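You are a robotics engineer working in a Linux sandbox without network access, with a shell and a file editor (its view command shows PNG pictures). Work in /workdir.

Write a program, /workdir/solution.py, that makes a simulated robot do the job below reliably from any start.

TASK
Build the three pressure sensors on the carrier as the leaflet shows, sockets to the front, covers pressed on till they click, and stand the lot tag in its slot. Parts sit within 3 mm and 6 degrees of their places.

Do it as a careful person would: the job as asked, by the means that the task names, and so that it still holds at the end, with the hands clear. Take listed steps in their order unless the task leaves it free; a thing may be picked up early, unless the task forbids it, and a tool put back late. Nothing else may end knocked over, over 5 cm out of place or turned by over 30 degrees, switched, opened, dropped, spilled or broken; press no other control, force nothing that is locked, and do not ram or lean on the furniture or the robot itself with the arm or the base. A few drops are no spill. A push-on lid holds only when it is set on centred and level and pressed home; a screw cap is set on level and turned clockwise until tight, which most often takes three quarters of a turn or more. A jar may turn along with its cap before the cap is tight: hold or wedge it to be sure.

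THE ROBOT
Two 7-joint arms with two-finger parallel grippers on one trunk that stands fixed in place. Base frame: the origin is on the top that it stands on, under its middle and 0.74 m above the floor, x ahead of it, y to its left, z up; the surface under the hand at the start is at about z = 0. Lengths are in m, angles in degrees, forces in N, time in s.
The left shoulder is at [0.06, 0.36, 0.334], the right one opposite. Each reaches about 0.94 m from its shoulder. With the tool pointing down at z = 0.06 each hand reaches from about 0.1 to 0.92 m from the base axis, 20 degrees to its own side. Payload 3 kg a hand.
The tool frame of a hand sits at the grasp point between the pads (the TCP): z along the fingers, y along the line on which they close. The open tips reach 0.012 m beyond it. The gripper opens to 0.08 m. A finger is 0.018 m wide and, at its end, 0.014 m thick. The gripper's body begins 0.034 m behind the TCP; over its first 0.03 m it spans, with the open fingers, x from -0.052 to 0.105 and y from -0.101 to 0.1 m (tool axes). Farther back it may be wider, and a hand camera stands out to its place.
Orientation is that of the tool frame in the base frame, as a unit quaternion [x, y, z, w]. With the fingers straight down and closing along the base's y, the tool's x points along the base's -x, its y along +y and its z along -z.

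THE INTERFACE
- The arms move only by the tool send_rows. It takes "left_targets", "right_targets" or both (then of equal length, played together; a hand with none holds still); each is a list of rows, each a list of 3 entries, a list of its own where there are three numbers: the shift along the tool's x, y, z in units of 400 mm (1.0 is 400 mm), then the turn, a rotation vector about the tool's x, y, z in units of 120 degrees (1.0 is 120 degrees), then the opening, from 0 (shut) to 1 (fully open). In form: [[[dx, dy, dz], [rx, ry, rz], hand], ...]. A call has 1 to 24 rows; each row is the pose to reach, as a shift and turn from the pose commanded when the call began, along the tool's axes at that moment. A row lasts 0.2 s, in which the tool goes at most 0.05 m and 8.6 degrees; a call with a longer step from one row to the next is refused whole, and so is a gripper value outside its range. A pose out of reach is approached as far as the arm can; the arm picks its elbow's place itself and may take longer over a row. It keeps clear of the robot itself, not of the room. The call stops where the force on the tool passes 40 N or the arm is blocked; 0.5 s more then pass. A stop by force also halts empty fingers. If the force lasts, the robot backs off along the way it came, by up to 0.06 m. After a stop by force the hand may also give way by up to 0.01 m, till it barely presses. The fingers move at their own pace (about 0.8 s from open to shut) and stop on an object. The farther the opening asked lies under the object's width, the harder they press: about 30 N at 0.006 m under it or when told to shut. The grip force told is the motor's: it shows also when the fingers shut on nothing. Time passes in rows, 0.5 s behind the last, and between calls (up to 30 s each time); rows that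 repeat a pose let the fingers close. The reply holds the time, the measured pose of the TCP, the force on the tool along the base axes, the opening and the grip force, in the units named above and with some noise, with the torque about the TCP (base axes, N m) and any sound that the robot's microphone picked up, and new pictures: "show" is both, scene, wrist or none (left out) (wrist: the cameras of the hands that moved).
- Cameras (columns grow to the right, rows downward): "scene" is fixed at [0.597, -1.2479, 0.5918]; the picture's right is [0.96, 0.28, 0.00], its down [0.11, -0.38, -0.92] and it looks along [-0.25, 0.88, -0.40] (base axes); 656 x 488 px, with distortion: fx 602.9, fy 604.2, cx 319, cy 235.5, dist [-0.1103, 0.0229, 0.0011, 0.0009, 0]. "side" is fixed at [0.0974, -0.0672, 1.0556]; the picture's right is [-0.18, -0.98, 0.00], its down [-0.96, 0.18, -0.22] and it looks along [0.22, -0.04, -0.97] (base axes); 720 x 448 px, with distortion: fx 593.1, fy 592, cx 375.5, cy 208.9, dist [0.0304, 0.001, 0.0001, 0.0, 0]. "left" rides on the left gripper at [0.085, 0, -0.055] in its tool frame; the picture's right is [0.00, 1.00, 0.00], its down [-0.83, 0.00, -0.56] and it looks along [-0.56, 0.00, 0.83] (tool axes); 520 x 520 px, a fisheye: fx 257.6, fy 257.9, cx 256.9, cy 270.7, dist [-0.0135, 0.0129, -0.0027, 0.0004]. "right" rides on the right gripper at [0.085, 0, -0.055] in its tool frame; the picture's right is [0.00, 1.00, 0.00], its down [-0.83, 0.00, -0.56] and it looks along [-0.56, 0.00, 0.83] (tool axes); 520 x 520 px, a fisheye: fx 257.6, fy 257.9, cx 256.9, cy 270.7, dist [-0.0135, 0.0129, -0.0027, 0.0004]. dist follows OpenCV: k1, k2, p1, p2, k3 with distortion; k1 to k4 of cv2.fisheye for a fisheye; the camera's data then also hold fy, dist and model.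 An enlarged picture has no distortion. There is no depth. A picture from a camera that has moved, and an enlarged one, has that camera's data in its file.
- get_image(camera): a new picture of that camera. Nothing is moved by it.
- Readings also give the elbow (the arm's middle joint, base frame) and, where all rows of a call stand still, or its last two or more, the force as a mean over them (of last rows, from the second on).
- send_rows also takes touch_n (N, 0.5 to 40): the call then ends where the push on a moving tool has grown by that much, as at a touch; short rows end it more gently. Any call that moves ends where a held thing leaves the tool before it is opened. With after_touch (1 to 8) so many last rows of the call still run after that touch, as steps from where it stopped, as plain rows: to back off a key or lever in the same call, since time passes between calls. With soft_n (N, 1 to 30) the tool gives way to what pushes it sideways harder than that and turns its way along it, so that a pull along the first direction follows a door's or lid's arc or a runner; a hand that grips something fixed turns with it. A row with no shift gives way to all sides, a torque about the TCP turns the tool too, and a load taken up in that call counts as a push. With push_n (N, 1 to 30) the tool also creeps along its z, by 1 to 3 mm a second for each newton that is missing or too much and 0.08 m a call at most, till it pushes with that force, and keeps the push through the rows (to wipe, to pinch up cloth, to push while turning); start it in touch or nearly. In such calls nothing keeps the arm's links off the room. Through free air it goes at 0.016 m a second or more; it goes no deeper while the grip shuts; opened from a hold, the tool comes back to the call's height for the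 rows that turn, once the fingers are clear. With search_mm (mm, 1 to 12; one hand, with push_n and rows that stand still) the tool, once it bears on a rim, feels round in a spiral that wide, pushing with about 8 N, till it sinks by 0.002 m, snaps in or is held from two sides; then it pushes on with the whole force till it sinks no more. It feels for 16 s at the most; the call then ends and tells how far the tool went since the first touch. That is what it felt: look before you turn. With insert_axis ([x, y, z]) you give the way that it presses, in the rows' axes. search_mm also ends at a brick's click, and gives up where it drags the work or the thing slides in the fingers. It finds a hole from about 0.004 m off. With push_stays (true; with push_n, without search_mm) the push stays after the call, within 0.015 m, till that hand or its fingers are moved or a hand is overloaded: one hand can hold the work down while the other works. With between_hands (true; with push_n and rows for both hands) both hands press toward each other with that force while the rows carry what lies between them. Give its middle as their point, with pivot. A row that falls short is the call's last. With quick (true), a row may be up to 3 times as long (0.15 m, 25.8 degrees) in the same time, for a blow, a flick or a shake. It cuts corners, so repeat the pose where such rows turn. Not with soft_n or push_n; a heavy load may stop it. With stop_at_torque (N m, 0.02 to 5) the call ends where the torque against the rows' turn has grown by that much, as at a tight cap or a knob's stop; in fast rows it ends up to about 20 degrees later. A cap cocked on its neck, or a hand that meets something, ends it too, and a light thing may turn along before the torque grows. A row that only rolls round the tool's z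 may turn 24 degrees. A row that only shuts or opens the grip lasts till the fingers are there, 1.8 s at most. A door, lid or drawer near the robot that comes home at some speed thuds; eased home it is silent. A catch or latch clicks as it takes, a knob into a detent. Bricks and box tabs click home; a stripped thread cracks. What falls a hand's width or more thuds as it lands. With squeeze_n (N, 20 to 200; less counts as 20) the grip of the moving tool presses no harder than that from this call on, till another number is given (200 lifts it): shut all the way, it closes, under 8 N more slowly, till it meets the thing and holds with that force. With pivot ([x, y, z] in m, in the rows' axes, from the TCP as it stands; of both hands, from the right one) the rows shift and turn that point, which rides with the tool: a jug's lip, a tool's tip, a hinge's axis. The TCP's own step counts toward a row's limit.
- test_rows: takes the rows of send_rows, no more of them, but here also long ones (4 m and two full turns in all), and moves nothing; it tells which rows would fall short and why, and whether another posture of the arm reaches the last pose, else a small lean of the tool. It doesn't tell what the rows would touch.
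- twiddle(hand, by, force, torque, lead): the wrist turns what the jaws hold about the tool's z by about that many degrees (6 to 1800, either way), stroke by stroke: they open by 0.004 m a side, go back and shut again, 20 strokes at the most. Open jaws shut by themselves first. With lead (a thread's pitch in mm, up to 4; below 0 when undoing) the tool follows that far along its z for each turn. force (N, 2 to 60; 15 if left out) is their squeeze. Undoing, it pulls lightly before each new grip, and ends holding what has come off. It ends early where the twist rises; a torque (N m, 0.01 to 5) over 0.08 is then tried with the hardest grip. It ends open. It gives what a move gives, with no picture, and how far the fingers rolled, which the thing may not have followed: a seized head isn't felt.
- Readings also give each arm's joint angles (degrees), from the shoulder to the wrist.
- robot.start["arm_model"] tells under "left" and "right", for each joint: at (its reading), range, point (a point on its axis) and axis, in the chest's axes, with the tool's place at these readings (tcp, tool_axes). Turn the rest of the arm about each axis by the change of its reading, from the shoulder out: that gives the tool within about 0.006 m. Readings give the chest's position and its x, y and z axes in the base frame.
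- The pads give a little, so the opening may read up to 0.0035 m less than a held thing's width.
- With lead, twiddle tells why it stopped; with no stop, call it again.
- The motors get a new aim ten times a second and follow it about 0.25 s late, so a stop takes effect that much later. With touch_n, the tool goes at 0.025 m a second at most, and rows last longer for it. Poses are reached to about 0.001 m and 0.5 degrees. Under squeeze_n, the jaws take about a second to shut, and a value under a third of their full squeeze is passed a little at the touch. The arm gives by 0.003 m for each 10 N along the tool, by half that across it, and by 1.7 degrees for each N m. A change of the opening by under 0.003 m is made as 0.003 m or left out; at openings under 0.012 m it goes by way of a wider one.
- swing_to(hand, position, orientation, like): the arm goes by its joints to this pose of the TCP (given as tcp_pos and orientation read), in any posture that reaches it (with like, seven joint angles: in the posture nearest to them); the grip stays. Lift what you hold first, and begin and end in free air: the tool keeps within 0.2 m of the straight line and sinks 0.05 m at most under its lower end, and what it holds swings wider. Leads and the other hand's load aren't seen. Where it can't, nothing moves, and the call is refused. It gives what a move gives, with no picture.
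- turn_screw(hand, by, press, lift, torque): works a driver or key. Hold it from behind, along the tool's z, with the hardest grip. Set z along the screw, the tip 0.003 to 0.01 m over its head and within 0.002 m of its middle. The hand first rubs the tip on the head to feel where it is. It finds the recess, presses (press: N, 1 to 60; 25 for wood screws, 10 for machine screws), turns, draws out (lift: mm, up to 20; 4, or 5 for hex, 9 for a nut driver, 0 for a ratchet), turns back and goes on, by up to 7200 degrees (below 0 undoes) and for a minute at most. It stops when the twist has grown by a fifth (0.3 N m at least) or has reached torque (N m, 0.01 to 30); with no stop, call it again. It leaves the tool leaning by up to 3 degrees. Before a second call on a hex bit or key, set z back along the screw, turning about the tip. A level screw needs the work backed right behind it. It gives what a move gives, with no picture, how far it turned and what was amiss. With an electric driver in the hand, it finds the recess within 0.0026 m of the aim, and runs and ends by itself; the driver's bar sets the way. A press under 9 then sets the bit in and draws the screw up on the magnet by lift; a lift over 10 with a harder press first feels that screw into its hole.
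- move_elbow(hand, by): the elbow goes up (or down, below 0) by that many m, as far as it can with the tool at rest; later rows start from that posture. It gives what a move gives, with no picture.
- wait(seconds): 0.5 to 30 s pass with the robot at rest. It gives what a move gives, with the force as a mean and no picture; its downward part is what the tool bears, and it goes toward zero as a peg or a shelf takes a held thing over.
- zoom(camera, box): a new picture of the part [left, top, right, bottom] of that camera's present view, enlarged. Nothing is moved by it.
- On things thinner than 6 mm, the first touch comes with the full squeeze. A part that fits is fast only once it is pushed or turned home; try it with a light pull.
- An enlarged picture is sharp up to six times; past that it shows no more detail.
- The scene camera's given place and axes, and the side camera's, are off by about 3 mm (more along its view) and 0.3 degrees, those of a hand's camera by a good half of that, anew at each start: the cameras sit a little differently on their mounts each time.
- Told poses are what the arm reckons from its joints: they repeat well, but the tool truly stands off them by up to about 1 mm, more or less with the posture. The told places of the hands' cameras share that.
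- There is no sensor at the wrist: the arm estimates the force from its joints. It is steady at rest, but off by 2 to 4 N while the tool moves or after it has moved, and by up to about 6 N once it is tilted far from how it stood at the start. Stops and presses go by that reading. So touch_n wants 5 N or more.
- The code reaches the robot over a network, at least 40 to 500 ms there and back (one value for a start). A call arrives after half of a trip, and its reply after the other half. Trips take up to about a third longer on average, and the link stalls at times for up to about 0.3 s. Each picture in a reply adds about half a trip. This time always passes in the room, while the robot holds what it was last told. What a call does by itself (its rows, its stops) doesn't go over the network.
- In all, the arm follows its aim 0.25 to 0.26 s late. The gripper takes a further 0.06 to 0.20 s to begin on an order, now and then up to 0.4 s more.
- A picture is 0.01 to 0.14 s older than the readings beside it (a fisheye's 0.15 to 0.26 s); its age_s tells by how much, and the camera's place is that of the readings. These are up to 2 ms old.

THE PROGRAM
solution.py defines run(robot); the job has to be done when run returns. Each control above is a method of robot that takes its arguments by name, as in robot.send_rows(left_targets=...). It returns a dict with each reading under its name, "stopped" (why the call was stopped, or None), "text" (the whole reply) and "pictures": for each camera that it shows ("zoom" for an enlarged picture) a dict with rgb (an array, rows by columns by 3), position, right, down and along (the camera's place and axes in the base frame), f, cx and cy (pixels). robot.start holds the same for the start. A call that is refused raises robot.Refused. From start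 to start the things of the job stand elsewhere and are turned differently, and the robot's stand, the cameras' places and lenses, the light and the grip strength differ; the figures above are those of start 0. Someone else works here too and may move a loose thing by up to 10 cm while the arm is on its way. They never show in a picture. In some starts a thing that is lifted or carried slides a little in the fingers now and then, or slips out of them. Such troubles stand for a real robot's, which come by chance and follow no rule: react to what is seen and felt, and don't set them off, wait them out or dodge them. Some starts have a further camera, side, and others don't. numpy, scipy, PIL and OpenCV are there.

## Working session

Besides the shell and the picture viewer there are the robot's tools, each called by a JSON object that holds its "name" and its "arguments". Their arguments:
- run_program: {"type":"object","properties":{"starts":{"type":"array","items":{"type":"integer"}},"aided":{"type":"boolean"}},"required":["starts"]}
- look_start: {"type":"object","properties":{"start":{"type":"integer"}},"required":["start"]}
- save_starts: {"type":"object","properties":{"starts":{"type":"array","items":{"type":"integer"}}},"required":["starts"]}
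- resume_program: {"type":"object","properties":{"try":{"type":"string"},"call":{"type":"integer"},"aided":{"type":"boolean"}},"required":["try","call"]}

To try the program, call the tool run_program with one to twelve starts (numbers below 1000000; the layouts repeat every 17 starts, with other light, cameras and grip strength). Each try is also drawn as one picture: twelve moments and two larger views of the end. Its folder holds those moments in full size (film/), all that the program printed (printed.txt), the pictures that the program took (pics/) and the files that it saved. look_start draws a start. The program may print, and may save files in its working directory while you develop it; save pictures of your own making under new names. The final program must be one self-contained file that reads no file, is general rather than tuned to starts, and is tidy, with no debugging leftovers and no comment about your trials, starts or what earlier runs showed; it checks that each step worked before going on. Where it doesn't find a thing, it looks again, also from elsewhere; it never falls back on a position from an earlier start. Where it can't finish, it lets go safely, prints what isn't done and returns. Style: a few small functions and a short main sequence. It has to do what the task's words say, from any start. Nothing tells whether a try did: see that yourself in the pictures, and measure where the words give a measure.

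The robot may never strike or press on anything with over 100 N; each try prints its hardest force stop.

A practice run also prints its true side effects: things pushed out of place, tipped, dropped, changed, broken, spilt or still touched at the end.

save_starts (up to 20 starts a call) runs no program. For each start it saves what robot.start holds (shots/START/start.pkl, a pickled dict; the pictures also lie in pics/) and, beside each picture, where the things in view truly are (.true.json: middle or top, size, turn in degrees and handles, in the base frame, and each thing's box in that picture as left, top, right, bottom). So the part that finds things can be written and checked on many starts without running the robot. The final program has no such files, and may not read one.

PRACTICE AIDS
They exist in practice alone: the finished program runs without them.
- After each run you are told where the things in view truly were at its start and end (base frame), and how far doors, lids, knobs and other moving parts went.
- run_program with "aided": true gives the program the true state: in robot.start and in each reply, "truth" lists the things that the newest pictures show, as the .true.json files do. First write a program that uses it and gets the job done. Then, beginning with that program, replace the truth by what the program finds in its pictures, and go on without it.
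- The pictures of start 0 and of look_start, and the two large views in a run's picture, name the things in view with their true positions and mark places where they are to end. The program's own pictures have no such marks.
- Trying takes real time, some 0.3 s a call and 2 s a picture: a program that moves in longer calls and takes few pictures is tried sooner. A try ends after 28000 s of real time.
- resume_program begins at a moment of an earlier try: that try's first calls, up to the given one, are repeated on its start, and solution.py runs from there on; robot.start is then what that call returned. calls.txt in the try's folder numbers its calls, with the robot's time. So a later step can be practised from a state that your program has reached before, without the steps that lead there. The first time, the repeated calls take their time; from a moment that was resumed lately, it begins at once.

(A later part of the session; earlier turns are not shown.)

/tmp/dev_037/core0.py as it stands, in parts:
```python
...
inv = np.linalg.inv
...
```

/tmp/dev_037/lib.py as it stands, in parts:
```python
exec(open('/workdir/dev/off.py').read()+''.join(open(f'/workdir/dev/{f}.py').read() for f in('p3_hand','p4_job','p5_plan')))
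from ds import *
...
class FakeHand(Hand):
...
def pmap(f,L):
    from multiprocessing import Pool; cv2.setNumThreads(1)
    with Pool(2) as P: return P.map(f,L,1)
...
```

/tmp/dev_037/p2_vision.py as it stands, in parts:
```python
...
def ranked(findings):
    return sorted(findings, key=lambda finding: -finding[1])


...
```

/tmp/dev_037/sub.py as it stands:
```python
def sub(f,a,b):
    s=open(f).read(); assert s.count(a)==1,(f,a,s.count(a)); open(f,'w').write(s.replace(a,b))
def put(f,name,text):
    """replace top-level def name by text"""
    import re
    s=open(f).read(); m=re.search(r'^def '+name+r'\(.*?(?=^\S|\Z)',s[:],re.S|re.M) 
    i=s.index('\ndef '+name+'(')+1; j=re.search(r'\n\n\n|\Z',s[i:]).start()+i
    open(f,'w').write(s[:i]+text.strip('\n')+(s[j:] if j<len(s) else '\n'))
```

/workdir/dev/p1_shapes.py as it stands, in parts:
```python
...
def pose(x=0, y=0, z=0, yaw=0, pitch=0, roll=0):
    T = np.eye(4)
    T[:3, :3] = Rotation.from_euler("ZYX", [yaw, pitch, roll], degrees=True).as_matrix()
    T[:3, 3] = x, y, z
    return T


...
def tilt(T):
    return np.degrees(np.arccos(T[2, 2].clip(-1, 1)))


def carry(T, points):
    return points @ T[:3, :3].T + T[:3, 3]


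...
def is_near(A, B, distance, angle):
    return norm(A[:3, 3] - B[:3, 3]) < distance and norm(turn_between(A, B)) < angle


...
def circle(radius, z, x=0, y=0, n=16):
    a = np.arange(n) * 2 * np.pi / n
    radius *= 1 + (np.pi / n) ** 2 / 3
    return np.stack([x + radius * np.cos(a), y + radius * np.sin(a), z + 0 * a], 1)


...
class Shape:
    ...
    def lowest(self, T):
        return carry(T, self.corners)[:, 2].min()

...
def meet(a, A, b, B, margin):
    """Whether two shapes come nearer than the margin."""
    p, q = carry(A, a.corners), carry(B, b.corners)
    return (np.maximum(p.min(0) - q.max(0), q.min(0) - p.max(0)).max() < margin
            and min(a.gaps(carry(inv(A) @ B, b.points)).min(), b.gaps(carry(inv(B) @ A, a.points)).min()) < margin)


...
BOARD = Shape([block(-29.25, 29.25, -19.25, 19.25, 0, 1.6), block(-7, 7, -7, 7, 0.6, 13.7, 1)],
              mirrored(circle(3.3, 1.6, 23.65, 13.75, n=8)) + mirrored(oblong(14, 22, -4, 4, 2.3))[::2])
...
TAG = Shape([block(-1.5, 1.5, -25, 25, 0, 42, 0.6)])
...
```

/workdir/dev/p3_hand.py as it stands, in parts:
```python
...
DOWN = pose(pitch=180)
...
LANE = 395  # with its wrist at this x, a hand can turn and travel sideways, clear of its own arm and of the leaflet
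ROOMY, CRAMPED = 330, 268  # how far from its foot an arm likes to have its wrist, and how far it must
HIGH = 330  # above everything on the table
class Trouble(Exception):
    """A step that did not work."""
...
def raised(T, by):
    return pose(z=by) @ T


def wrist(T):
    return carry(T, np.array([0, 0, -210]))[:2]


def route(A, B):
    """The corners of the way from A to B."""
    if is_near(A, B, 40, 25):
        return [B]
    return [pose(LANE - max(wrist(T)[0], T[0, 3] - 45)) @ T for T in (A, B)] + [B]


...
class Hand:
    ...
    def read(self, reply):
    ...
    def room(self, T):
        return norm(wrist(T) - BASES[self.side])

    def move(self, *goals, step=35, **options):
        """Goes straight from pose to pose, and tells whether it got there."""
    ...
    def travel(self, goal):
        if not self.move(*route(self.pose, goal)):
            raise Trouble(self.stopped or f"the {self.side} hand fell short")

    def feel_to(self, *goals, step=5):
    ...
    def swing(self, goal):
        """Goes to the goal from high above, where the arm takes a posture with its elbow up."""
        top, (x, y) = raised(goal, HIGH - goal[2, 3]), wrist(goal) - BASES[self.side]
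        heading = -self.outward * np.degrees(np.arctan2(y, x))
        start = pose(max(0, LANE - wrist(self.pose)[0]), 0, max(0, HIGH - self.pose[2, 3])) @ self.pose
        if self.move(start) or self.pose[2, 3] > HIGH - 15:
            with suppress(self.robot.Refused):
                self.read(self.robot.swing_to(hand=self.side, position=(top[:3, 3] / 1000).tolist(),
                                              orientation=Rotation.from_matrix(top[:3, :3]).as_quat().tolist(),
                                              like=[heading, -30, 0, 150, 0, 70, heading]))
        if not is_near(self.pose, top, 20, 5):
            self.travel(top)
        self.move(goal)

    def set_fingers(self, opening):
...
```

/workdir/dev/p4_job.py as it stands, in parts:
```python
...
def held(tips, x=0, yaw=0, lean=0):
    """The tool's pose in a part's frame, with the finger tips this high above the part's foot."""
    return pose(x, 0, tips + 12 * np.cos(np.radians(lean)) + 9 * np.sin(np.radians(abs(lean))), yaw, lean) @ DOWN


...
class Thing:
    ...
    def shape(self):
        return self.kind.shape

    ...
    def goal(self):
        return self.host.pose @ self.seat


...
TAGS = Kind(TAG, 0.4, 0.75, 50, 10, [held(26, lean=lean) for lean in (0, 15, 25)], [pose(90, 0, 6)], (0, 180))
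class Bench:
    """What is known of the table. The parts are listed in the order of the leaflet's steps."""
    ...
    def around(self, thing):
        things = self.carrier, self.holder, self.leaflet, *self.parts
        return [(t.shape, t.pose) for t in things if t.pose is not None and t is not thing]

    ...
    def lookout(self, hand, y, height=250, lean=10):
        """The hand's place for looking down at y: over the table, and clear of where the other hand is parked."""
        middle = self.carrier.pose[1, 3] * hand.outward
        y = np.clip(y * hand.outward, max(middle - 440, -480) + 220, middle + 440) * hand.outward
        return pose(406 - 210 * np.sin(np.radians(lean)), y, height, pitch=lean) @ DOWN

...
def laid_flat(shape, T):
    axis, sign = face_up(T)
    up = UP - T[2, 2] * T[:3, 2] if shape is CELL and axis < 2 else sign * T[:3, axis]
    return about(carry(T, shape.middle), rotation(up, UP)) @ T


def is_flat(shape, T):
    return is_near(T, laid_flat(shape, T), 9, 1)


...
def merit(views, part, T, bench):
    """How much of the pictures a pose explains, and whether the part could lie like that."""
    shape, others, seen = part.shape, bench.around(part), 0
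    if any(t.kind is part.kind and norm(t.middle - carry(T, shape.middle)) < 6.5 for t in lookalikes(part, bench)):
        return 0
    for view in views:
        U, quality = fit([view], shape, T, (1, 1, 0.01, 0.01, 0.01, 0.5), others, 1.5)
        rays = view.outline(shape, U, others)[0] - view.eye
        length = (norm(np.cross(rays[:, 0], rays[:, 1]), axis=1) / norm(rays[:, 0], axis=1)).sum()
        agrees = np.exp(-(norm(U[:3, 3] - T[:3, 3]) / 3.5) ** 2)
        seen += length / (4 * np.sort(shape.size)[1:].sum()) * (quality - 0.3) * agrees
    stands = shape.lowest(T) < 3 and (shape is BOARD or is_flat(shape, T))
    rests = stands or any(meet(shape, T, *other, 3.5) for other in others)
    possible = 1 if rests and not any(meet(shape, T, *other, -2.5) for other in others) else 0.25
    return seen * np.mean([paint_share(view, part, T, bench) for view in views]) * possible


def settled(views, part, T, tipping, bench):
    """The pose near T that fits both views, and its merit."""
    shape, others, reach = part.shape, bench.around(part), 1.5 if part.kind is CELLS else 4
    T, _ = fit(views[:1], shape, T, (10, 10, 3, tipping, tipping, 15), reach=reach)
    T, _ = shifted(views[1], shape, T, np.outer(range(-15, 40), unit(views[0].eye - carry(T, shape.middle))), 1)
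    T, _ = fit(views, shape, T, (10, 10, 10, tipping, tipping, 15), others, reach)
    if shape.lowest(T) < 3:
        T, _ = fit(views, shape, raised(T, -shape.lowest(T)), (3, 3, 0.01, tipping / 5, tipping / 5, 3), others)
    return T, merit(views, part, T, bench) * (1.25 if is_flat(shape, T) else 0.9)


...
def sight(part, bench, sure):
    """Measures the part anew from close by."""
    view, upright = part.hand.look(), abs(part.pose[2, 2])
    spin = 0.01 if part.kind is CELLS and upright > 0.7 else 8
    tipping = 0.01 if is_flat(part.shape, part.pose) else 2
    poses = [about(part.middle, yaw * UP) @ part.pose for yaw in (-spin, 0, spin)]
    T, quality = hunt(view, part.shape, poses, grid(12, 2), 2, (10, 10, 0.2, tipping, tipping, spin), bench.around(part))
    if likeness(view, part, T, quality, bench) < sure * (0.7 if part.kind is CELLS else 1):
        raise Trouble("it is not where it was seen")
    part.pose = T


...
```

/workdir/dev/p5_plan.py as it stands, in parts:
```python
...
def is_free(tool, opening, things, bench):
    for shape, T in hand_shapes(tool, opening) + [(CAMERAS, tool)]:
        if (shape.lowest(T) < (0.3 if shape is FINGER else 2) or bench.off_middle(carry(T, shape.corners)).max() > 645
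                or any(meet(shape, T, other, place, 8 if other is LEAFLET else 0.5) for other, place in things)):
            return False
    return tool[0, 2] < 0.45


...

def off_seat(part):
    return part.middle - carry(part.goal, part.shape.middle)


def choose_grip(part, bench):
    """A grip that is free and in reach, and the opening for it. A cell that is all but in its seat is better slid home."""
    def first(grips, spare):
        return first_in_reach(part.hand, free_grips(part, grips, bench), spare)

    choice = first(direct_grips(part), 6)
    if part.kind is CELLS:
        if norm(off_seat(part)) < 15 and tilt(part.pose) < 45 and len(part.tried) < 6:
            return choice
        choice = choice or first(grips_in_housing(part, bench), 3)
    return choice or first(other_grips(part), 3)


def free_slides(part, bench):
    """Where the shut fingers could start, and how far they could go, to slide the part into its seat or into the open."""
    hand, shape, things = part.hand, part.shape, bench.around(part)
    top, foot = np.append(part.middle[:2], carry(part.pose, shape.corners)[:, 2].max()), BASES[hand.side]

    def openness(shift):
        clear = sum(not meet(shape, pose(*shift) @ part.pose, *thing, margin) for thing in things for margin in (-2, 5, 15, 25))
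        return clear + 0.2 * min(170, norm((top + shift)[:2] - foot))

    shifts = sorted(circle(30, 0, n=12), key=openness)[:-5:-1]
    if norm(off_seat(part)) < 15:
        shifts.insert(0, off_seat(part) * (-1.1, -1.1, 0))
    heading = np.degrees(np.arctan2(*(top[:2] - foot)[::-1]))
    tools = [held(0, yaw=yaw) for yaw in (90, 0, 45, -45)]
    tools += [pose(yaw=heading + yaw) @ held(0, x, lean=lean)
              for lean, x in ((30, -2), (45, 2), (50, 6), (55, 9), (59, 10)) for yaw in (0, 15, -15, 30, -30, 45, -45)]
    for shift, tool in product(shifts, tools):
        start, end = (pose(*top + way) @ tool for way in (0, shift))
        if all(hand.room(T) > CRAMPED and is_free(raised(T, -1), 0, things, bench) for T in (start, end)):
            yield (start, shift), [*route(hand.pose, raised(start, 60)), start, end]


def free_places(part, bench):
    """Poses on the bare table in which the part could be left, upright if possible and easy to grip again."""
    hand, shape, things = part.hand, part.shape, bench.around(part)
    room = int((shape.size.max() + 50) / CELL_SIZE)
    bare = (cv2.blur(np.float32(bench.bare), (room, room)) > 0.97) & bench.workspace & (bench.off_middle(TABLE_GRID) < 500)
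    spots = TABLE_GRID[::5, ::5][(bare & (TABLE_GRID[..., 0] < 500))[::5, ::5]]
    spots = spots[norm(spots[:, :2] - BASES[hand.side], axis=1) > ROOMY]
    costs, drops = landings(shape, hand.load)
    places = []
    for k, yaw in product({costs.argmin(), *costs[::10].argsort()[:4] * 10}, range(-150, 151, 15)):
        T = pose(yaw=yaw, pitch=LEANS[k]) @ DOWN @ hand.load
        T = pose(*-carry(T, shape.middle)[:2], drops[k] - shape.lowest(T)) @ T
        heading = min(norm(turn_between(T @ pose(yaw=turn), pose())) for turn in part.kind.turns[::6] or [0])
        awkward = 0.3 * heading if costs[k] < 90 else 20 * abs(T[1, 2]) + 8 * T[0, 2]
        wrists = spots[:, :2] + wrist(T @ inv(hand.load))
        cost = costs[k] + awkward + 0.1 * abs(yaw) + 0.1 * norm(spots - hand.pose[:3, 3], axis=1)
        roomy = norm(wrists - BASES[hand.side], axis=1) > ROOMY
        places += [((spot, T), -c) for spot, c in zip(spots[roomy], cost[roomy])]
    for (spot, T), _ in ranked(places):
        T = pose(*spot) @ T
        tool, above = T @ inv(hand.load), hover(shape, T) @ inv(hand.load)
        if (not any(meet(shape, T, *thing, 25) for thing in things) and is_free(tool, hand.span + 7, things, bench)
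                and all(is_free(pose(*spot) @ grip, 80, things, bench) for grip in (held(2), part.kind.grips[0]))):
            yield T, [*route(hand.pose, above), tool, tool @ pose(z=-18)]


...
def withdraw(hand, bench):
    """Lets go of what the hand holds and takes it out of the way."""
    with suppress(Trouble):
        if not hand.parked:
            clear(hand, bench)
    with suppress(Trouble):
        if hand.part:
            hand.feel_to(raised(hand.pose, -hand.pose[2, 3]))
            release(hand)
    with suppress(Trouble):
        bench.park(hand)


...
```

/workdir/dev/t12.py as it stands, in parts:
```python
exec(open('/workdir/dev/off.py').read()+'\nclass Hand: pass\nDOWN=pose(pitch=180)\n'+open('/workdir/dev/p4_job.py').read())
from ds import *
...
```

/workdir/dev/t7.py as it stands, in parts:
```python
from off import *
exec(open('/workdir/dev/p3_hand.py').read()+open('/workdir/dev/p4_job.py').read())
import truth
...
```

View /workdir/v/a.png

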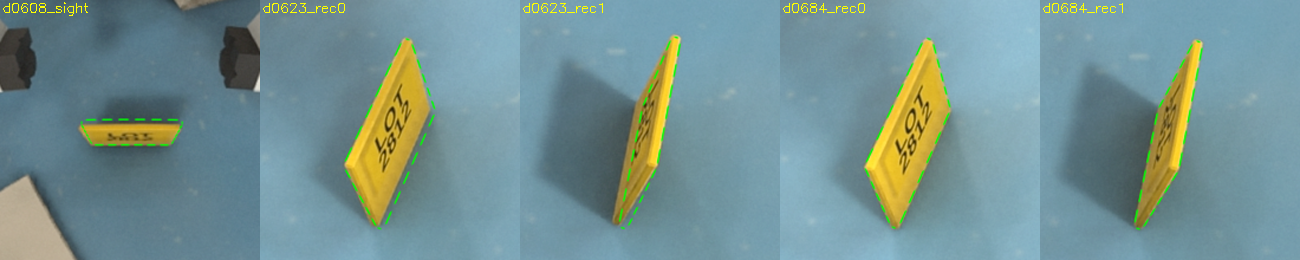

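```bash
cd /workdir; cat > /tmp/e.py <<'E'
import sys; sys.path.insert(0,'/workdir/dev')
from sub import *
f='/workdir/dev/p3_hand.py'
sub(f,'''        if not self.move(*route(self.pose, goal)):
            raise Trouble(self.stopped or f"the {self.side} hand fell short")
''','''        if not self.move(*route(self.pose, goal)) and (self.stopped or not self.swing(goal)):
            raise Trouble(self.stopped or f"the {self.side} hand fell short")
''')
sub(f,'''where the arm takes a posture with its elbow up."""''','''where the arm takes a posture with its elbow up. Tells whether it got there."""''')
sub(f,'''        start = pose(max(0, LANE - wrist(self.pose)[0]), 0, max(0, HIGH - self.pose[2, 3])) @ self.pose
        if self.move(start) or self.pose[2, 3] > HIGH - 15:
''','''        for back in (0, 130 * self.outward):
            if self.move(pose(max(0, LANE - wrist(self.pose)[0]), back, max(0, HIGH - self.pose[2, 3])) @ self.pose):
                break
        if self.pose[2, 3] > HIGH - 15:
''')
sub(f,'''        if not is_near(self.pose, top, 20, 5):
            self.travel(top)
        self.move(goal)
''','''        return (is_near(self.pose, top, 20, 5) or self.move(*route(self.pose, top))) and self.move(goal)
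''')
f='/workdir/dev/p4_job.py'
sub(f,'''        if not hand.parked:
            hand.swing(self.lookout(hand, 480 * hand.outward, HIGH))
            hand.parked = True
''','''        if not (hand.parked or hand.swing(self.lookout(hand, 480 * hand.outward, HIGH))):
            raise Trouble(f"the {hand.side} hand can't get out of the way")
        hand.parked = True
''')
sub(f,'(shape is BOARD or is_flat(shape, T))','(shape is BOARD or is_steady(shape, T) or shape is TAG and tilt(T) < 8)')
sub(f,'''def is_flat(shape, T):''','''def is_steady(shape, T):''')
sub(f,'1.25 if is_flat(shape, T)','1.25 if is_steady(shape, T)')
sub(f,'''0.01 if is_flat(part.shape, part.pose) else 2''','''0.01 if is_steady(part.shape, part.pose) and not (part.kind is TAGS and upright > 0.7) else 2''')
s=open(f).read().replace('is_steady','is_flat'); open(f,'w').write(s)
f='/workdir/dev/p5_plan.py'
put(f,'off_seat','''
def off_seat(part, bench):
    """How far the part lies beside the nearest seat for its kind."""
    seats = [carry(t.goal, t.shape.middle) for t in bench.parts if t.kind is part.kind and t.host.done]
    return min(((part.middle - seat) * (1, 1, 0) for seat in seats), key=norm)
''')
sub(f,'if norm(off_seat(part)) < 15 and tilt','if norm(off_seat(part, bench)) < 15 and tilt')
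sub(f,'''    shifts = sorted(circle(30, 0, n=12), key=openness)[:-5:-1]
    if norm(off_seat(part)) < 15:
        shifts.insert(0, off_seat(part) * (-1.1, -1.1, 0))
    heading = np.degrees(np.arctan2(*(top[:2] - foot)[::-1]))
    tools = [held(0, yaw=yaw) for yaw in (90, 0, 45, -45)]
    tools += [pose(yaw=heading + yaw) @ held(0, x, lean=lean)
              for lean, x in ((30, -2), (45, 2), (50, 6), (55, 9), (59, 10)) for yaw in (0, 15, -15, 30, -30, 45, -45)]
''','''    off, heading = off_seat(part, bench), np.degrees(np.arctan2(*(top[:2] - foot)[::-1]))
    tools = [held(0, yaw=yaw) for yaw in (90, 0, 45, -45)]
    if norm(off) < 25:
        shifts = [-1.1 * off]
        tools += [pose(-back * np.sign(off[0]), -off[1]) @ tools[0] for back in (0, 4, 8)]
    else:
        shifts = sorted(circle(30, 0, n=12), key=openness)[:-5:-1]
        tools += [pose(yaw=heading + yaw) @ held(0, x, lean=lean)
                  for lean, x in ((30, -2), (45, 2), (50, 6), (55, 9), (59, 10)) for yaw in (0, 15, -15, 30, -30, 45, -45)]
''')
sub(f,'''def free_places(''','''def leaves_room(part, T, upright, bench):
    """Whether the part, left at T, could be gripped again: for setting in, or else with a leaning hand to stand it up."""
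    hand, things, spot = part.hand, bench.around(part), carry(T, part.shape.middle) * (1, 1, 0)
    if upright:
        return all(is_free(pose(*spot) @ grip, 80, things, bench) for grip in (held(2), part.kind.grips[0]))
    top, x = np.degrees(np.arctan2(T[1, 2], T[0, 2])), part.shape.size[2] / 2 - 4
    tools = [pose(*spot, top) @ held(1, x, lean=50), pose(*spot, top + 180) @ held(1, -x, lean=-25)]
    return any(tool[1, 1] > -0.3 and hand.room(tool) > CRAMPED + 25 and is_free(tool, 75, things, bench) for tool in tools)


def free_places(''')
sub(f,'''        places += [((spot, T), -c) for spot, c in zip(spots[roomy], cost[roomy])]
    for (spot, T), _ in ranked(places):''','''        places += [((spot, T, costs[k] < 90), -c) for spot, c in zip(spots[roomy], cost[roomy])]
    for (spot, T, upright), _ in ranked(places):''')
sub(f,'''                and all(is_free(pose(*spot) @ grip, 80, things, bench) for grip in (held(2), part.kind.grips[0]))):''','''                and leaves_room(part, T, upright, bench)):''')
E
python3 /tmp/e.py; cat > dev/t36.py <<'E'
exec(open('/workdir/dev/lib.py').read())
def zxy(T): return np.r_[T[:3,3],Rotation.from_matrix((T@DOWN)[:3,:3]).as_euler('ZXY',degrees=True)].round().astype(int)
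def state(f):
    s=pickle.load(open(f,'rb')); b=Bench(FakeHand('left'),FakeHand('right'))
    for o in (b.carrier,b.holder,b.leaflet,*b.parts): o.pose,o.done=s['bench'][o.name]
    b.bare=np.unpackbits(s['bare'])[:b.bare.size].reshape(b.bare.shape).astype(bool); return b
def chain(b,p,n=4):
    out=''
    for _ in range(n):
        c=choose_grip(p,b)
        if not c: return out+' NOGRIP'
        g=c[0]; h=p.hand
        if g.direct: return out+' direct'
        h.pose=raised(p.pose@g.tool,50); h.load=g.load; h.span=g.width; T=next(free_places(p,b),None)
        if T is None: return out+f' {zxy(h.pose)[3:]} NOPLACE'
        T=T[0]; out+=f' [{zxy(h.pose)[3:]} -> {zxy(T@inv(g.load))[[0,1,3,5]]} t{tilt(T):.0f}]'
        T=laid_flat(p.shape,T); p.pose=raised(T,-p.shape.lowest(T))
    return out+' LOOP'
def case(a):
    d,k=a; b=state(sorted(glob.glob(f'/workdir/runs/{d}/state*.pkl'))[0]); rng=np.random.default_rng(k); t0=time.time()
    for o in b.parts[:-1]: o.pose,o.done=o.goal,True
    p=b.parts[-1]; A,B=p.pose[:3,3],p.goal[:3,3]
    while True:
        s=A+(B-A)*rng.random(); s[0]=rng.uniform(250,440); T=pose(*s[:2],1.5,rng.uniform(-180,180),90)@pose(*-TAG.middle)
        if not any(meet(TAG,T,*o,1) for o in b.around(p)): break
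    p.pose=T
    return f'{d[4:]} {s[:2].round()}'+chain(b,p)+f' {time.time()-t0:.0f}s'
if __name__=='__main__':
    D=['042_start15','042_start16','042_start2','042_start0','038_start9','038_start11','038_start12','038_start14']
    for r in pmap(case,[(d,k+10*i) for i,d in enumerate(D) for k in range(2)]): print(r)
E
time python3 dev/t36.py
```

```text
start15 [405. -71.] [[  1   0 -15] -> [ 437  -71 -105   71] t4] direct 0s
start15 [388. -64.] [[15  0  0] -> [ 420  -60 -135    0] t90] [[ 45   0 -15] -> [ 437  -71 -105   71] t4] direct 1s
start16 [ 407. -261.] [[122   0 -25] -> [ 433 -268  120   62] t3] direct 0s
start16 [ 302. -315.] [[-40   0  30] -> [ 480 -321  -90   30] t90] [[  0   0 -20] -> [ 477 -332 -105   66] t4] direct 1s
start2 [ 437. -308.] [[-110    0  -25] -> [ 433 -288  120   62] t3] direct 0s
start2 [ 385. -167.] [[29  0  0] -> [ 420 -300    0    0] t90] [[180   0 -25] -> [ 413 -288  120   62] t3] direct 1s
start0 [ 432. -256.] [[74  0  0] -> [ 440 -220  -45    0] t90] [[ 45   0 -20] -> [ 457 -208  105   66] t4] direct 1s
start0 [ 420. -259.] [[ 96   0 -20] -> [ 457 -208  105   66] t4] direct 0s
start9 [ 382. -218.] [[69  0  0] -> [ 420 -200   90    0] t90] [[  0   0 -15] -> [ 417 -209  105   71] t4] direct 1s
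start9 [ 396. -165.] [[ 45   0 -15] -> [ 417 -209  105   71] t4] direct 0s
start11 [ 408. -290.] [[17  0  0] -> [ 440 -280 -135    0] t90] [[ 45   0 -15] -> [ 437 -311 -105   71] t4] direct 2s
start11 [ 389. -287.] [[62  0  0] -> [ 440 -240  -60    0] t90] [[ 30   0 -15] -> [ 437 -251 -105   71] t4] direct 1s
start12 [414. -57.] [[18  0  0] -> [ 420  -60 -150    0] t90] [[ 30   0 -25] -> [433 -68 120  62] t3] direct 1s
start12 [430. -55.] [[ 69   0 -25] -> [433 -68 120  62] t3] direct 0s
start14 [391. -61.] [[-15   0   0] -> [ 420  -60 -150    0] t90] [[ 30   0 -25] -> [433 -68 120  62] t3] direct 1s
start14 [ 430. -101.] [[2 0 0] -> [ 420  -80 -150    0] t90] [[ 30   0 -25] -> [433 -68 120  62] t3] direct 1s
real	0m7.286s
user	0m13.051s
sys	0m0.169s
```

```bash
cd /workdir; ls dev; wc -l dev/p*.py; cat dev/build.sh
```

```text
_resume.py
base.py
build.sh
bundle.py
core0.py
crop.py
dbg0.py
dbg1.py
drop.py
ds.py
e1.py
e10.py
e11.py
e12.py
e13.py
e14.py
e15.py
e2.py
e3.py
e4.py
e5.py
e6.py
e7.py
e8.py
e9.py
exp.sh
lib.py
m2.py
m3.py
m4.py
meas.py
mont.py
off.py
offcell.py
old
only_cells.py
p1_shapes.py
p2_vision.py
p3_hand.py
p4_job.py
p5_plan.py
recset.json
rep.py
resume.py
sub.py
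t1.py
t10.py
t11.py
t12.py
t13.py
t14.py
t15.py
t16.py
t17.py
t18.py
t19.py
t2.py
t20.py
t21.py
t22.py
t23.py
t24.py
t25.py
t26.py
t27.py
t3.py
t30.py
t31.py
t32.py
t33.py
t34.py
t35.py
t36.py
t4.py
t5.py
t6.py
t7.py
t8.py
t9.py
truth.py
  201 dev/p1_shapes.py
  165 dev/p2_vision.py
  142 dev/p3_hand.py
  397 dev/p4_job.py
  487 dev/p5_plan.py
 1392 total
#!/bin/bash
cd /workdir/dev
if [ "$1" = final ]; then cat p1_shapes.py p2_vision.py p3_hand.py p4_job.py p5_plan.py > ../solution.py
else cat p1_shapes.py p2_vision.py p3_hand.py p4_job.py p5_plan.py dbg0.py dbg1.py $1 > ../solution.py; fi
cd /tmp && python3 -c "
import runpy; runpy.run_path('/workdir/solution.py')"
```

```bash
cd /workdir; cat dev/p5_plan.py
```

```text
# ---------------------------------------------------------------- planning

CARRY_HEIGHT = 56
LEANS = np.arange(-50, 81.0)


@dataclass
class Grip:
    tool: np.ndarray  # in the part's frame, as the part lies
    load: np.ndarray  # the part in the tool's frame, once the fingers have shut
    width: float
    direct: bool  # whether the part can be set in with it


def hover(shape, T):
    return raised(T, CARRY_HEIGHT - shape.lowest(T))


def way_in(shape, T, tool):
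    """The poses by which the hand comes to a part at T: from above, and at last along its fingers."""
    near, heights = tool @ pose(z=-18), carry(T, shape.corners)[:, 2]
    height = max(tool[2, 3] + CARRY_HEIGHT - heights.min(), heights.max() + 25, near[2, 3])
    return raised(near, height - near[2, 3]), near, tool


def is_free(tool, opening, things, bench):
    for shape, T in hand_shapes(tool, opening) + [(CAMERAS, tool)]:
        if (shape.lowest(T) < (0.3 if shape is FINGER else 2) or bench.off_middle(carry(T, shape.corners)).max() > 645
                or any(meet(shape, T, other, place, 8 if other is LEAFLET else 0.5) for other, place in things)):
            return False
    return tool[0, 2] < 0.45


def landings(shape, load):
    """For each lean of the hand: how far from upright, and how roughly, the part would come to rest."""
    ups = np.stack([np.sin(np.radians(LEANS)), 0 * LEANS, -np.cos(np.radians(LEANS))], 1)
    foot, tips, palm = ((ups @ corners.T).min(1) for corners in
                        (carry(load, shape.corners), FINGER.corners, np.vstack([PALM.corners, CAMERAS.corners])))
    drop, ups = np.maximum(0, foot - np.minimum(tips - 0.4, palm - 2.5)), ups @ load[:3, :3]
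    axis = abs(ups / shape.size).argmax(1)
    share = ups[np.arange(len(ups)), axis]
    rest = np.where(axis < 2, 90, np.where(share > 0, 0, 180))
    rough = (0.5 * np.degrees(np.arccos(np.minimum(1, abs(share)))) + 3 * drop) * np.where(rest, 1, 8 if shape is TAG else 1)
    return np.where(drop < 4, rest + rough + 0.1 * abs(LEANS), 999), drop


def direct_grips(part):
    hand, kind = part.hand, part.kind
    turns = sorted((pose(yaw=turn) for turn in kind.turns), key=lambda turn: norm(turn_between(part.pose @ turn, part.goal)))
    grips = [Grip(turn @ G, inv(G), kind.width, True) for G, turn in product(kind.grips, turns)]
    rooms = [min(ROOMY, round(hand.room(part.pose @ g.tool)), round(hand.room(part.goal @ inv(g.load)))) for g in grips]
    return [grip for grip, room in ranked(zip(grips, rooms)) if room >= CRAMPED]


def pad_places(points, slope, floor):
    """Places for the pads on a face, whose points are given in the tool's axes, and how poor a hold each gives."""
    for x in np.linspace(points[:, 0].min() - 4.5, points[:, 0].max() + 4.5, 9):
        under = points[abs(points[:, 0] - x) < 8.5]
        if len(under):
            deepest = min(under[:, 2].min() + 17, (floor - slope[0] * x + 9 * abs(slope[0])) / slope[2])
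            for tips in deepest - np.array([0, 1.5, 3, 5, 8]):
                touched = under[under[:, 2] < tips - 0.3]
                if len(touched) and norm(np.ptp(touched, axis=0)) > 2.5:
                    weakness = 60 / min(15, norm(np.ptp(touched, axis=0))) + 25 / (0.5 + tips - touched[:, 2].min())
                    yield np.array([x, 0, tips - 12]), touched.mean(0), weakness


def other_grips(part):
    """All the grips with which the part might be moved to a better place or set upright, the handiest first."""
    shape, hand, grips = part.shape, part.hand, []
    floor = max(0, shape.lowest(part.pose)) + (0.5 if shape is TAG else 1.2)
    leans = [*range(-50, 81, 5), 47.5] if shape in (CELL, TAG) else range(-50, 81, 10)
    for (middle, axis, width, points), sign in product(shape.pinches(range(0, 90, 10) if shape is CELL else [0]), (1, -1)):
        middle, axis = carry(part.pose, middle), sign * part.pose[:3, :3] @ axis
        yaw, slant = np.degrees([np.arctan2(-axis[0], axis[1]), np.arcsin(axis[2].clip(-1, 1))])
        for roll in np.linspace(slant, 0, 1 + round(abs(slant) / 10)):
            level = pose(*middle, yaw, 0, roll)
            T = about(middle, rotation(axis, level[:3, 1])) @ part.pose
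            for lean in leans if abs(roll) < 45 and abs(slant - roll) < 35 else ():
                frame = level @ pose(pitch=lean) @ DOWN
                sink = abs(frame[2, 1]) * (width / 2 + 18)
                face = carry(inv(frame) @ T, points)
                for place, touch, weakness in pad_places(face, frame[2, :3], floor + sink - middle[2]):
                    tool = frame @ pose(*place)
                    if hand.room(tool) >= CRAMPED:
                        lever = norm(carry(frame, touch) - part.middle)
                        cost = (landings(shape, inv(tool) @ T)[0].min() + weakness + 0.3 * lever + 0.15 * abs(lean)
                                + 0.2 * abs(roll) + 0.6 * abs(slant - roll) + 0.05 * abs(yaw) + 0.4 * max(0, ROOMY - hand.room(tool)))
                        grips.append((Grip(inv(part.pose) @ tool, inv(tool) @ T, width, False), -cost))
    return [grip for grip, _ in ranked(grips)]


def grips_in_housing(cell, bench):
    """A cell that has fallen into a housing is pinched lengthwise, between the posts, however it lies."""
    for housing in (t for t in bench.parts if t.kind is HOUSINGS and t.done):
        corners = carry(inv(housing.pose) @ cell.pose, CELL.corners)
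        x, y, z = corners.mean(0)
        if abs(x) < 15 and abs(y) < 15:
            for up, back, side in product((-2, 0.5, 3), (0, 1.5, 3), (y, y / 2, 0)):
                tool = housing.pose @ pose(y=side) @ held(z + up, x - back * np.sign(x), 90)
                yield Grip(inv(cell.pose) @ tool, inv(tool) @ cell.pose, np.ptp(corners[:, 0]), False)


def first_in_reach(hand, options, spare):
    """The first of the (choice, way) pairs whose way the hand can go. Ways much like a failed one are passed over."""
    def alike(A, B):
        return is_near(A, B, 50, 12) and hand.room(A) < hand.room(B) + 8

    failed = []
    for choice, way in options:
        if not any(len(way) == len(other) and all(map(alike, way, other)) for other in failed):
            if hand.reaches(way, spare):
                return choice
            failed.append(way)
            if len(failed) > 30:
                break


def free_grips(part, grips, bench):
    hand, shape, things = part.hand, part.shape, bench.around(part)
    for grip in grips:
        above, near, tool = way_in(shape, part.pose, part.pose @ grip.tool)
        if (sum(is_near(tool, tried, 8, 15) for tried in part.tried) > 1
                or not is_free(tool, grip.width + 3, things + [(shape, tool @ grip.load)], bench)):
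            continue
        openings = [opening for opening in np.minimum(80, grip.width + np.array([7, 12, 20, 26]))
                    if all(is_free(T, opening, things + [(shape, part.pose)], bench) for T in (tool, near, above))]
        if openings:
            way = [*route(hand.pose, above), tool, above]
            if grip.direct:
                way += [*route(above, hover(shape, part.goal) @ inv(grip.load)), part.goal @ inv(grip.load)]
            yield (grip, openings[-2:][0]), way


def off_seat(part, bench):
    """How far the part lies beside the nearest seat for its kind."""
    seats = [carry(t.goal, t.shape.middle) for t in bench.parts if t.kind is part.kind and t.host.done]
    return min(((part.middle - seat) * (1, 1, 0) for seat in seats), key=norm)


def choose_grip(part, bench):
    """A grip that is free and in reach, and the opening for it. A cell that is all but in its seat is better slid home."""
    def first(grips, spare):
        return first_in_reach(part.hand, free_grips(part, grips, bench), spare)

    choice = first(direct_grips(part), 6)
    if part.kind is CELLS:
        if norm(off_seat(part, bench)) < 15 and tilt(part.pose) < 45 and len(part.tried) < 6:
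            return choice
        choice = choice or first(grips_in_housing(part, bench), 3)
    return choice or first(other_grips(part), 3)


def free_slides(part, bench):
    """Where the shut fingers could start, and how far they could go, to slide the part into its seat or into the open."""
    hand, shape, things = part.hand, part.shape, bench.around(part)
    top, foot = np.append(part.middle[:2], carry(part.pose, shape.corners)[:, 2].max()), BASES[hand.side]

    def openness(shift):
        clear = sum(not meet(shape, pose(*shift) @ part.pose, *thing, margin) for thing in things for margin in (-2, 5, 15, 25))
        return clear + 0.2 * min(170, norm((top + shift)[:2] - foot))

    off, heading = off_seat(part, bench), np.degrees(np.arctan2(*(top[:2] - foot)[::-1]))
    tools = [held(0, yaw=yaw) for yaw in (90, 0, 45, -45)]
    if norm(off) < 25:
        shifts = [-1.1 * off]
        tools += [pose(-back * np.sign(off[0]), -off[1]) @ tools[0] for back in (0, 4, 8)]
    else:
        shifts = sorted(circle(30, 0, n=12), key=openness)[:-5:-1]
        tools += [pose(yaw=heading + yaw) @ held(0, x, lean=lean)
                  for lean, x in ((30, -2), (45, 2), (50, 6), (55, 9), (59, 10)) for yaw in (0, 15, -15, 30, -30, 45, -45)]
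    for shift, tool in product(shifts, tools):
        start, end = (pose(*top + way) @ tool for way in (0, shift))
        if all(hand.room(T) > CRAMPED and is_free(raised(T, -1), 0, things, bench) for T in (start, end)):
            yield (start, shift), [*route(hand.pose, raised(start, 60)), start, end]


def leaves_room(part, T, upright, bench):
    """Whether the part, left at T, could be gripped again: for setting in, or else with a leaning hand to stand it up."""
    hand, things, spot = part.hand, bench.around(part), carry(T, part.shape.middle) * (1, 1, 0)
    if upright:
        return all(is_free(pose(*spot) @ grip, 80, things, bench) for grip in (held(2), part.kind.grips[0]))
    top, x = np.degrees(np.arctan2(T[1, 2], T[0, 2])), part.shape.size[2] / 2 - 4
    tools = [pose(*spot, top) @ held(1, x, lean=50), pose(*spot, top + 180) @ held(1, -x, lean=-25)]
    return any(tool[1, 1] > -0.3 and hand.room(tool) > CRAMPED + 25 and is_free(tool, 75, things, bench) for tool in tools)


def free_places(part, bench):
    """Poses on the bare table in which the part could be left, upright if possible and easy to grip again."""
    hand, shape, things = part.hand, part.shape, bench.around(part)
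    room = int((shape.size.max() + 50) / CELL_SIZE)
    bare = (cv2.blur(np.float32(bench.bare), (room, room)) > 0.97) & bench.workspace & (bench.off_middle(TABLE_GRID) < 500)
    spots = TABLE_GRID[::5, ::5][(bare & (TABLE_GRID[..., 0] < 500))[::5, ::5]]
    spots = spots[norm(spots[:, :2] - BASES[hand.side], axis=1) > ROOMY]
    costs, drops = landings(shape, hand.load)
    places = []
    for k, yaw in product({costs.argmin(), *costs[::10].argsort()[:4] * 10}, range(-150, 151, 15)):
        T = pose(yaw=yaw, pitch=LEANS[k]) @ DOWN @ hand.load
        T = pose(*-carry(T, shape.middle)[:2], drops[k] - shape.lowest(T)) @ T
        heading = min(norm(turn_between(T @ pose(yaw=turn), pose())) for turn in part.kind.turns[::6] or [0])
        awkward = 0.3 * heading if costs[k] < 90 else 20 * abs(T[1, 2]) + 8 * T[0, 2]
        wrists = spots[:, :2] + wrist(T @ inv(hand.load))
        cost = costs[k] + awkward + 0.1 * abs(yaw) + 0.1 * norm(spots - hand.pose[:3, 3], axis=1)
        roomy = norm(wrists - BASES[hand.side], axis=1) > ROOMY
        places += [((spot, T, costs[k] < 90), -c) for spot, c in zip(spots[roomy], cost[roomy])]
    for (spot, T, upright), _ in ranked(places):
        T = pose(*spot) @ T
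        tool, above = T @ inv(hand.load), hover(shape, T) @ inv(hand.load)
        if (not any(meet(shape, T, *thing, 25) for thing in things) and is_free(tool, hand.span + 7, things, bench)
                and leaves_room(part, T, upright, bench)):
            yield T, [*route(hand.pose, above), tool, tool @ pose(z=-18)]


# ---------------------------------------------------------------- handling


def slide(part, bench):
    """Slides the part a little way with the finger tips."""
    hand = part.hand
    choice = first_in_reach(hand, free_slides(part, bench), 1)
    if not choice:
        return False
    (start, shift), hand.opening = choice, 0
    part.tried += (start,)
    hand.travel(raised(start, 60))
    if hand.feel_to(raised(start, 6)) and not hand.feel_to(raised(start, -8), step=1):
        pressed = raised(hand.pose, -1.5)
        hand.move(pressed, pose(*shift) @ pressed, step=2, touch_n=14)
        part.pose = pose(*shift) @ part.pose
    return True


def pull_holder(part, bench):
    """Draws the holder out by its pocket, once only, if the part lies on it too near the arm's foot."""
    holder, hand = bench.holder, bench.holder.hand
    riders = [t for t in bench.loose if meet(t.shape, t.pose, HOLDER, holder.pose, 3)]
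    away, tool = part.middle[:2] - BASES[hand.side], holder.pose @ held(8.5, 90, lean=10)
    shift = pose(*35 * unit(away))
    if (holder.tried or part not in riders or hand is not part.hand or norm(away) > 160
            or meet(HOLDER, shift @ holder.pose, CARRIER, bench.carrier.pose, 3) or not is_free(tool, 76, bench.around(part), bench)):
        return False
    holder.tried, hand.opening = (tool,), 76
    hand.travel(raised(tool, 70))
    if hand.feel_to(tool):
        hand.set_fingers(0)
    if abs(hand.width - 58) < 4:
        before = hand.pose
        hand.move(shift @ before, step=4, touch_n=20)
        for thing in riders + [holder]:
            thing.pose = pose(*hand.pose[:2, 3] - before[:2, 3]) @ thing.pose
    hand.set_fingers(76)
    return True


def move_neighbour(part, bench):
    """Moves a loose part away, if that one keeps the hand from gripping."""
    neighbours = [t for t in bench.loose if t is not part and t.hand is part.hand and norm(t.middle - part.middle) < 140]
    for neighbour in sorted(neighbours, key=lambda t: norm(t.middle - part.middle))[:4]:
        place, neighbour.pose = neighbour.pose, None
        helps = choose_grip(part, bench)
        neighbour.pose = place
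        if helps and choose_grip(neighbour, bench):
            take(neighbour, bench, 0.55)
            set_down(neighbour, bench)
            return True
    return False


def make_room(part, bench):
    """Does something about a part that can't be gripped. Out of this hand's reach, it is left to the other."""
    helped = pull_holder(part, bench) or move_neighbour(part, bench) or slide(part, bench)
    if not helped and not 160 < norm(part.middle[:2] - BASES[part.hand.side]) < 750:
        part.hand = bench.other(part.hand)


def come_over(part, bench, sure):
    """Brings the open hand over the part and measures it from there. Gives the grip."""
    hand = part.hand
    if hand.twisted:
        hand.swing(bench.lookout(hand, part.pose[1, 3]))
    for attempt in range(4):
        choice = choose_grip(part, bench)
        if not choice:
            make_room(part, bench)
            break
        grip, hand.opening = choice
        above = way_in(part.shape, part.pose, part.pose @ grip.tool)[0]
        if attempt and is_near(above, hand.pose, 12, 10):
            return grip
        hand.travel(above)
        sight(part, bench, sure)
        above, _, tool = way_in(part.shape, part.pose, part.pose @ grip.tool)
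        if is_near(above, hand.pose, 12, 10) and is_free(tool, hand.opening, bench.around(part), bench):
            return grip
    raise Trouble("there was no room to grip it")


def take(part, bench, sure):
    """Picks the part up, and tells whether it can be set in with this grip."""
    hand, grip = part.hand, come_over(part, bench, sure)
    opening, (above, near, tool) = hand.opening, way_in(part.shape, part.pose, part.pose @ grip.tool)
    part.tried += (tool,)
    hand.move(above, raised(above, -5))
    hand.feel_to(near, tool)
    if not is_near(hand.pose, tool, 2.7, 3):
        part.tried += (tool,)
        raise Trouble("the hand met something on its way down")
    hand.set_fingers(0)
    if part.kind is CELLS and not grip.direct:
        grip.width = np.clip(hand.width + 2, 8.5, 20)
    if not hand.spans(grip.width):
        hand.set_fingers(max(opening, hand.width + 4))
        hand.move(near, above)
        raise Trouble("the fingers missed it")
    hand.part, hand.span, hand.load = part, grip.width, inv(hand.pose) @ tool @ grip.load
    hand.load[1, 3] = grip.load[1, 3]
    lift(hand)
    return grip.direct


def lift(hand):
    shape, T = hand.part.shape, hand.pose @ hand.load
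    hand.rise_to(hand.pose[2, 3] + max(10, CARRY_HEIGHT - shape.lowest(T)))


def lower(part, goal, entry, feel_round=False):
    """Lowers the part by touch, and tells how far above the goal it stopped."""
    hand = part.hand
    tool = goal @ inv(hand.load)
    hand.move(hover(part.shape, goal) @ inv(hand.load))
    if hand.feel_to(raised(tool, entry + 4)):
        hand.feel_to(raised(tool, -3), step=1)
    if feel_round and hand.pose[2, 3] > tool[2, 3] + 2.5:
        hand.feel_round()
    return hand.pose[2, 3] - tool[2, 3]


def release(hand):
    part, hand.part = hand.part, None
    hand.set_fingers(hand.span + 7)
    hand.move(*way_in(part.shape, part.pose, hand.pose)[1::-1])


def set_down(part, bench):
    """Leaves the part on the bare table."""
    hand = part.hand
    for _ in range(3):
        goal = first_in_reach(hand, free_places(part, bench), 6)
        if goal is None:
            break
        above = hover(part.shape, goal) @ inv(hand.load)
        swing = min(1, abs(hand.pose[2, 2] - above[2, 2]) + norm(hand.pose[2, :2] - above[2, :2])) * part.shape.size.max() / 2
        hand.rise_to(hand.pose[2, 3] + swing)
        hand.travel(raised(above, swing))
        if lower(part, goal, 4) < 9:
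            release(hand)
            T = laid_flat(part.shape, part.pose)
            part.pose = raised(T, -part.shape.lowest(T))
            return
        bench.bare &= norm(TABLE_GRID - goal[:3, 3], axis=2) > 40
        lift(hand)
    raise Trouble("there is no room to set it down")


def set_in(part, bench):
    hand = part.hand
    for _ in range(3):
        hand.travel(hover(part.shape, part.goal) @ inv(hand.load))
        view = hand.look_at(raised(part.goal, 20)[:3, 3])
        sight_load(view, part)
        if not sight_host(view, part, part.pose, bench):
            part.host.done = part.host is bench.carrier
            raise Trouble(f"the {part.host.name} is not where it was")
        if lower(part, part.goal, part.kind.entry, feel_round=True) < 2.5:
            return release(hand)
        lift(hand)
    raise Trouble("it does not go into its seat")


def press(cover):
    """Presses on the cover's middle with the shut fingers till it clicks."""
    hand, top = cover.hand, cover.goal @ held(10)
    hand.travel(raised(top, 30))
    hand.set_fingers(0)
    if hand.feel_to(raised(top, 5)):
        hand.feel_to(raised(top, -4), step=1.5)
    for _ in range(8):
        if hand.clicked or hand.force[2] > 31:
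            break
        hand.move(raised(hand.pose, -2), step=1)
    hand.move(raised(top, 50))
    if not hand.clicked:
        raise Trouble("it did not click")


def clear(hand, bench):
    """Empties the hand and raises it off the things."""
    if hand.part:
        lift(hand)
        set_down(hand.part, bench)
    hand.rise_to(100)
    hand.set_fingers(80)


def fell_home(part, bench):
    """Whether a part that was last seen at its seat lies in it."""
    if part.pose is None or norm(part.pose[:2, 3] - part.goal[:2, 3]) > 25:
        return False
    hand, above = part.hand, hover(part.shape, part.goal)
    hand.rise_to(100)
    hand.travel(above @ max(part.kind.grips, key=lambda grip: min(ROOMY, round(hand.room(above @ grip)))))
    return is_seated(part, bench)


def find_again(part, bench):
    """Finds a part that is lost, and tells whether it lies in its seat."""
    if fell_home(part, bench):
        return True
    search(part, bench)
    return fell_home(part, bench)


def put_in(part, bench, lost):
    """One go at getting the part into its seat."""
    part.hand.clicked = False
    for _ in range(4):
        if lost and find_again(part, bench):
            break
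        if take(part, bench, 0.33 if lost else 0.55):
            set_in(part, bench)
            if not is_seated(part, bench):
                raise Trouble("it is not in its seat")
            break
        set_down(part, bench)
        lost = tilt(part.pose) > 8
    else:
        raise Trouble("it still can't be gripped for setting in")
    if part.kind is COVERS:
        press(part)


def mount(part, bench, lost=False):
    """Gets the part into its seat, and begins anew after each thing that goes wrong."""
    troubles = []
    while len(troubles) < 10 and troubles.count(UNSEEN) < 3:
        try:
            for hand in bench.hands:
                if troubles and not hand.parked:
                    clear(hand, bench)
            if not part.host.done:
                mount(part.host, bench, lost=True)
            bench.park(bench.other(part.hand))
            put_in(part, bench, lost or bool(troubles) or part.pose is None)
            part.done = True
            return
        except (Trouble, part.hand.robot.Refused) as trouble:
            troubles.append(str(trouble))
            print(f"{part.name}: {trouble}")
    raise Trouble(f"the {part.name} could not be put in")


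def withdraw(hand, bench):
    """Lets go of what the hand holds and takes it out of the way."""
    with suppress(Trouble):
        if not hand.parked:
            clear(hand, bench)
    with suppress(Trouble):
        if hand.part:
            hand.feel_to(raised(hand.pose, -hand.pose[2, 3]))
            release(hand)
    with suppress(Trouble):
        bench.park(hand)


def run(robot):
    bench = Bench(Hand(robot, "left"), Hand(robot, "right"))
    try:
        survey(bench)
        for part in bench.parts:
            mount(part, bench)
    except (Trouble, robot.Refused) as trouble:
        print(trouble)
        print("Not done:", ", ".join(part.name for part in bench.parts if not part.done))
    for hand in bench.hands:
        withdraw(hand, bench)
```

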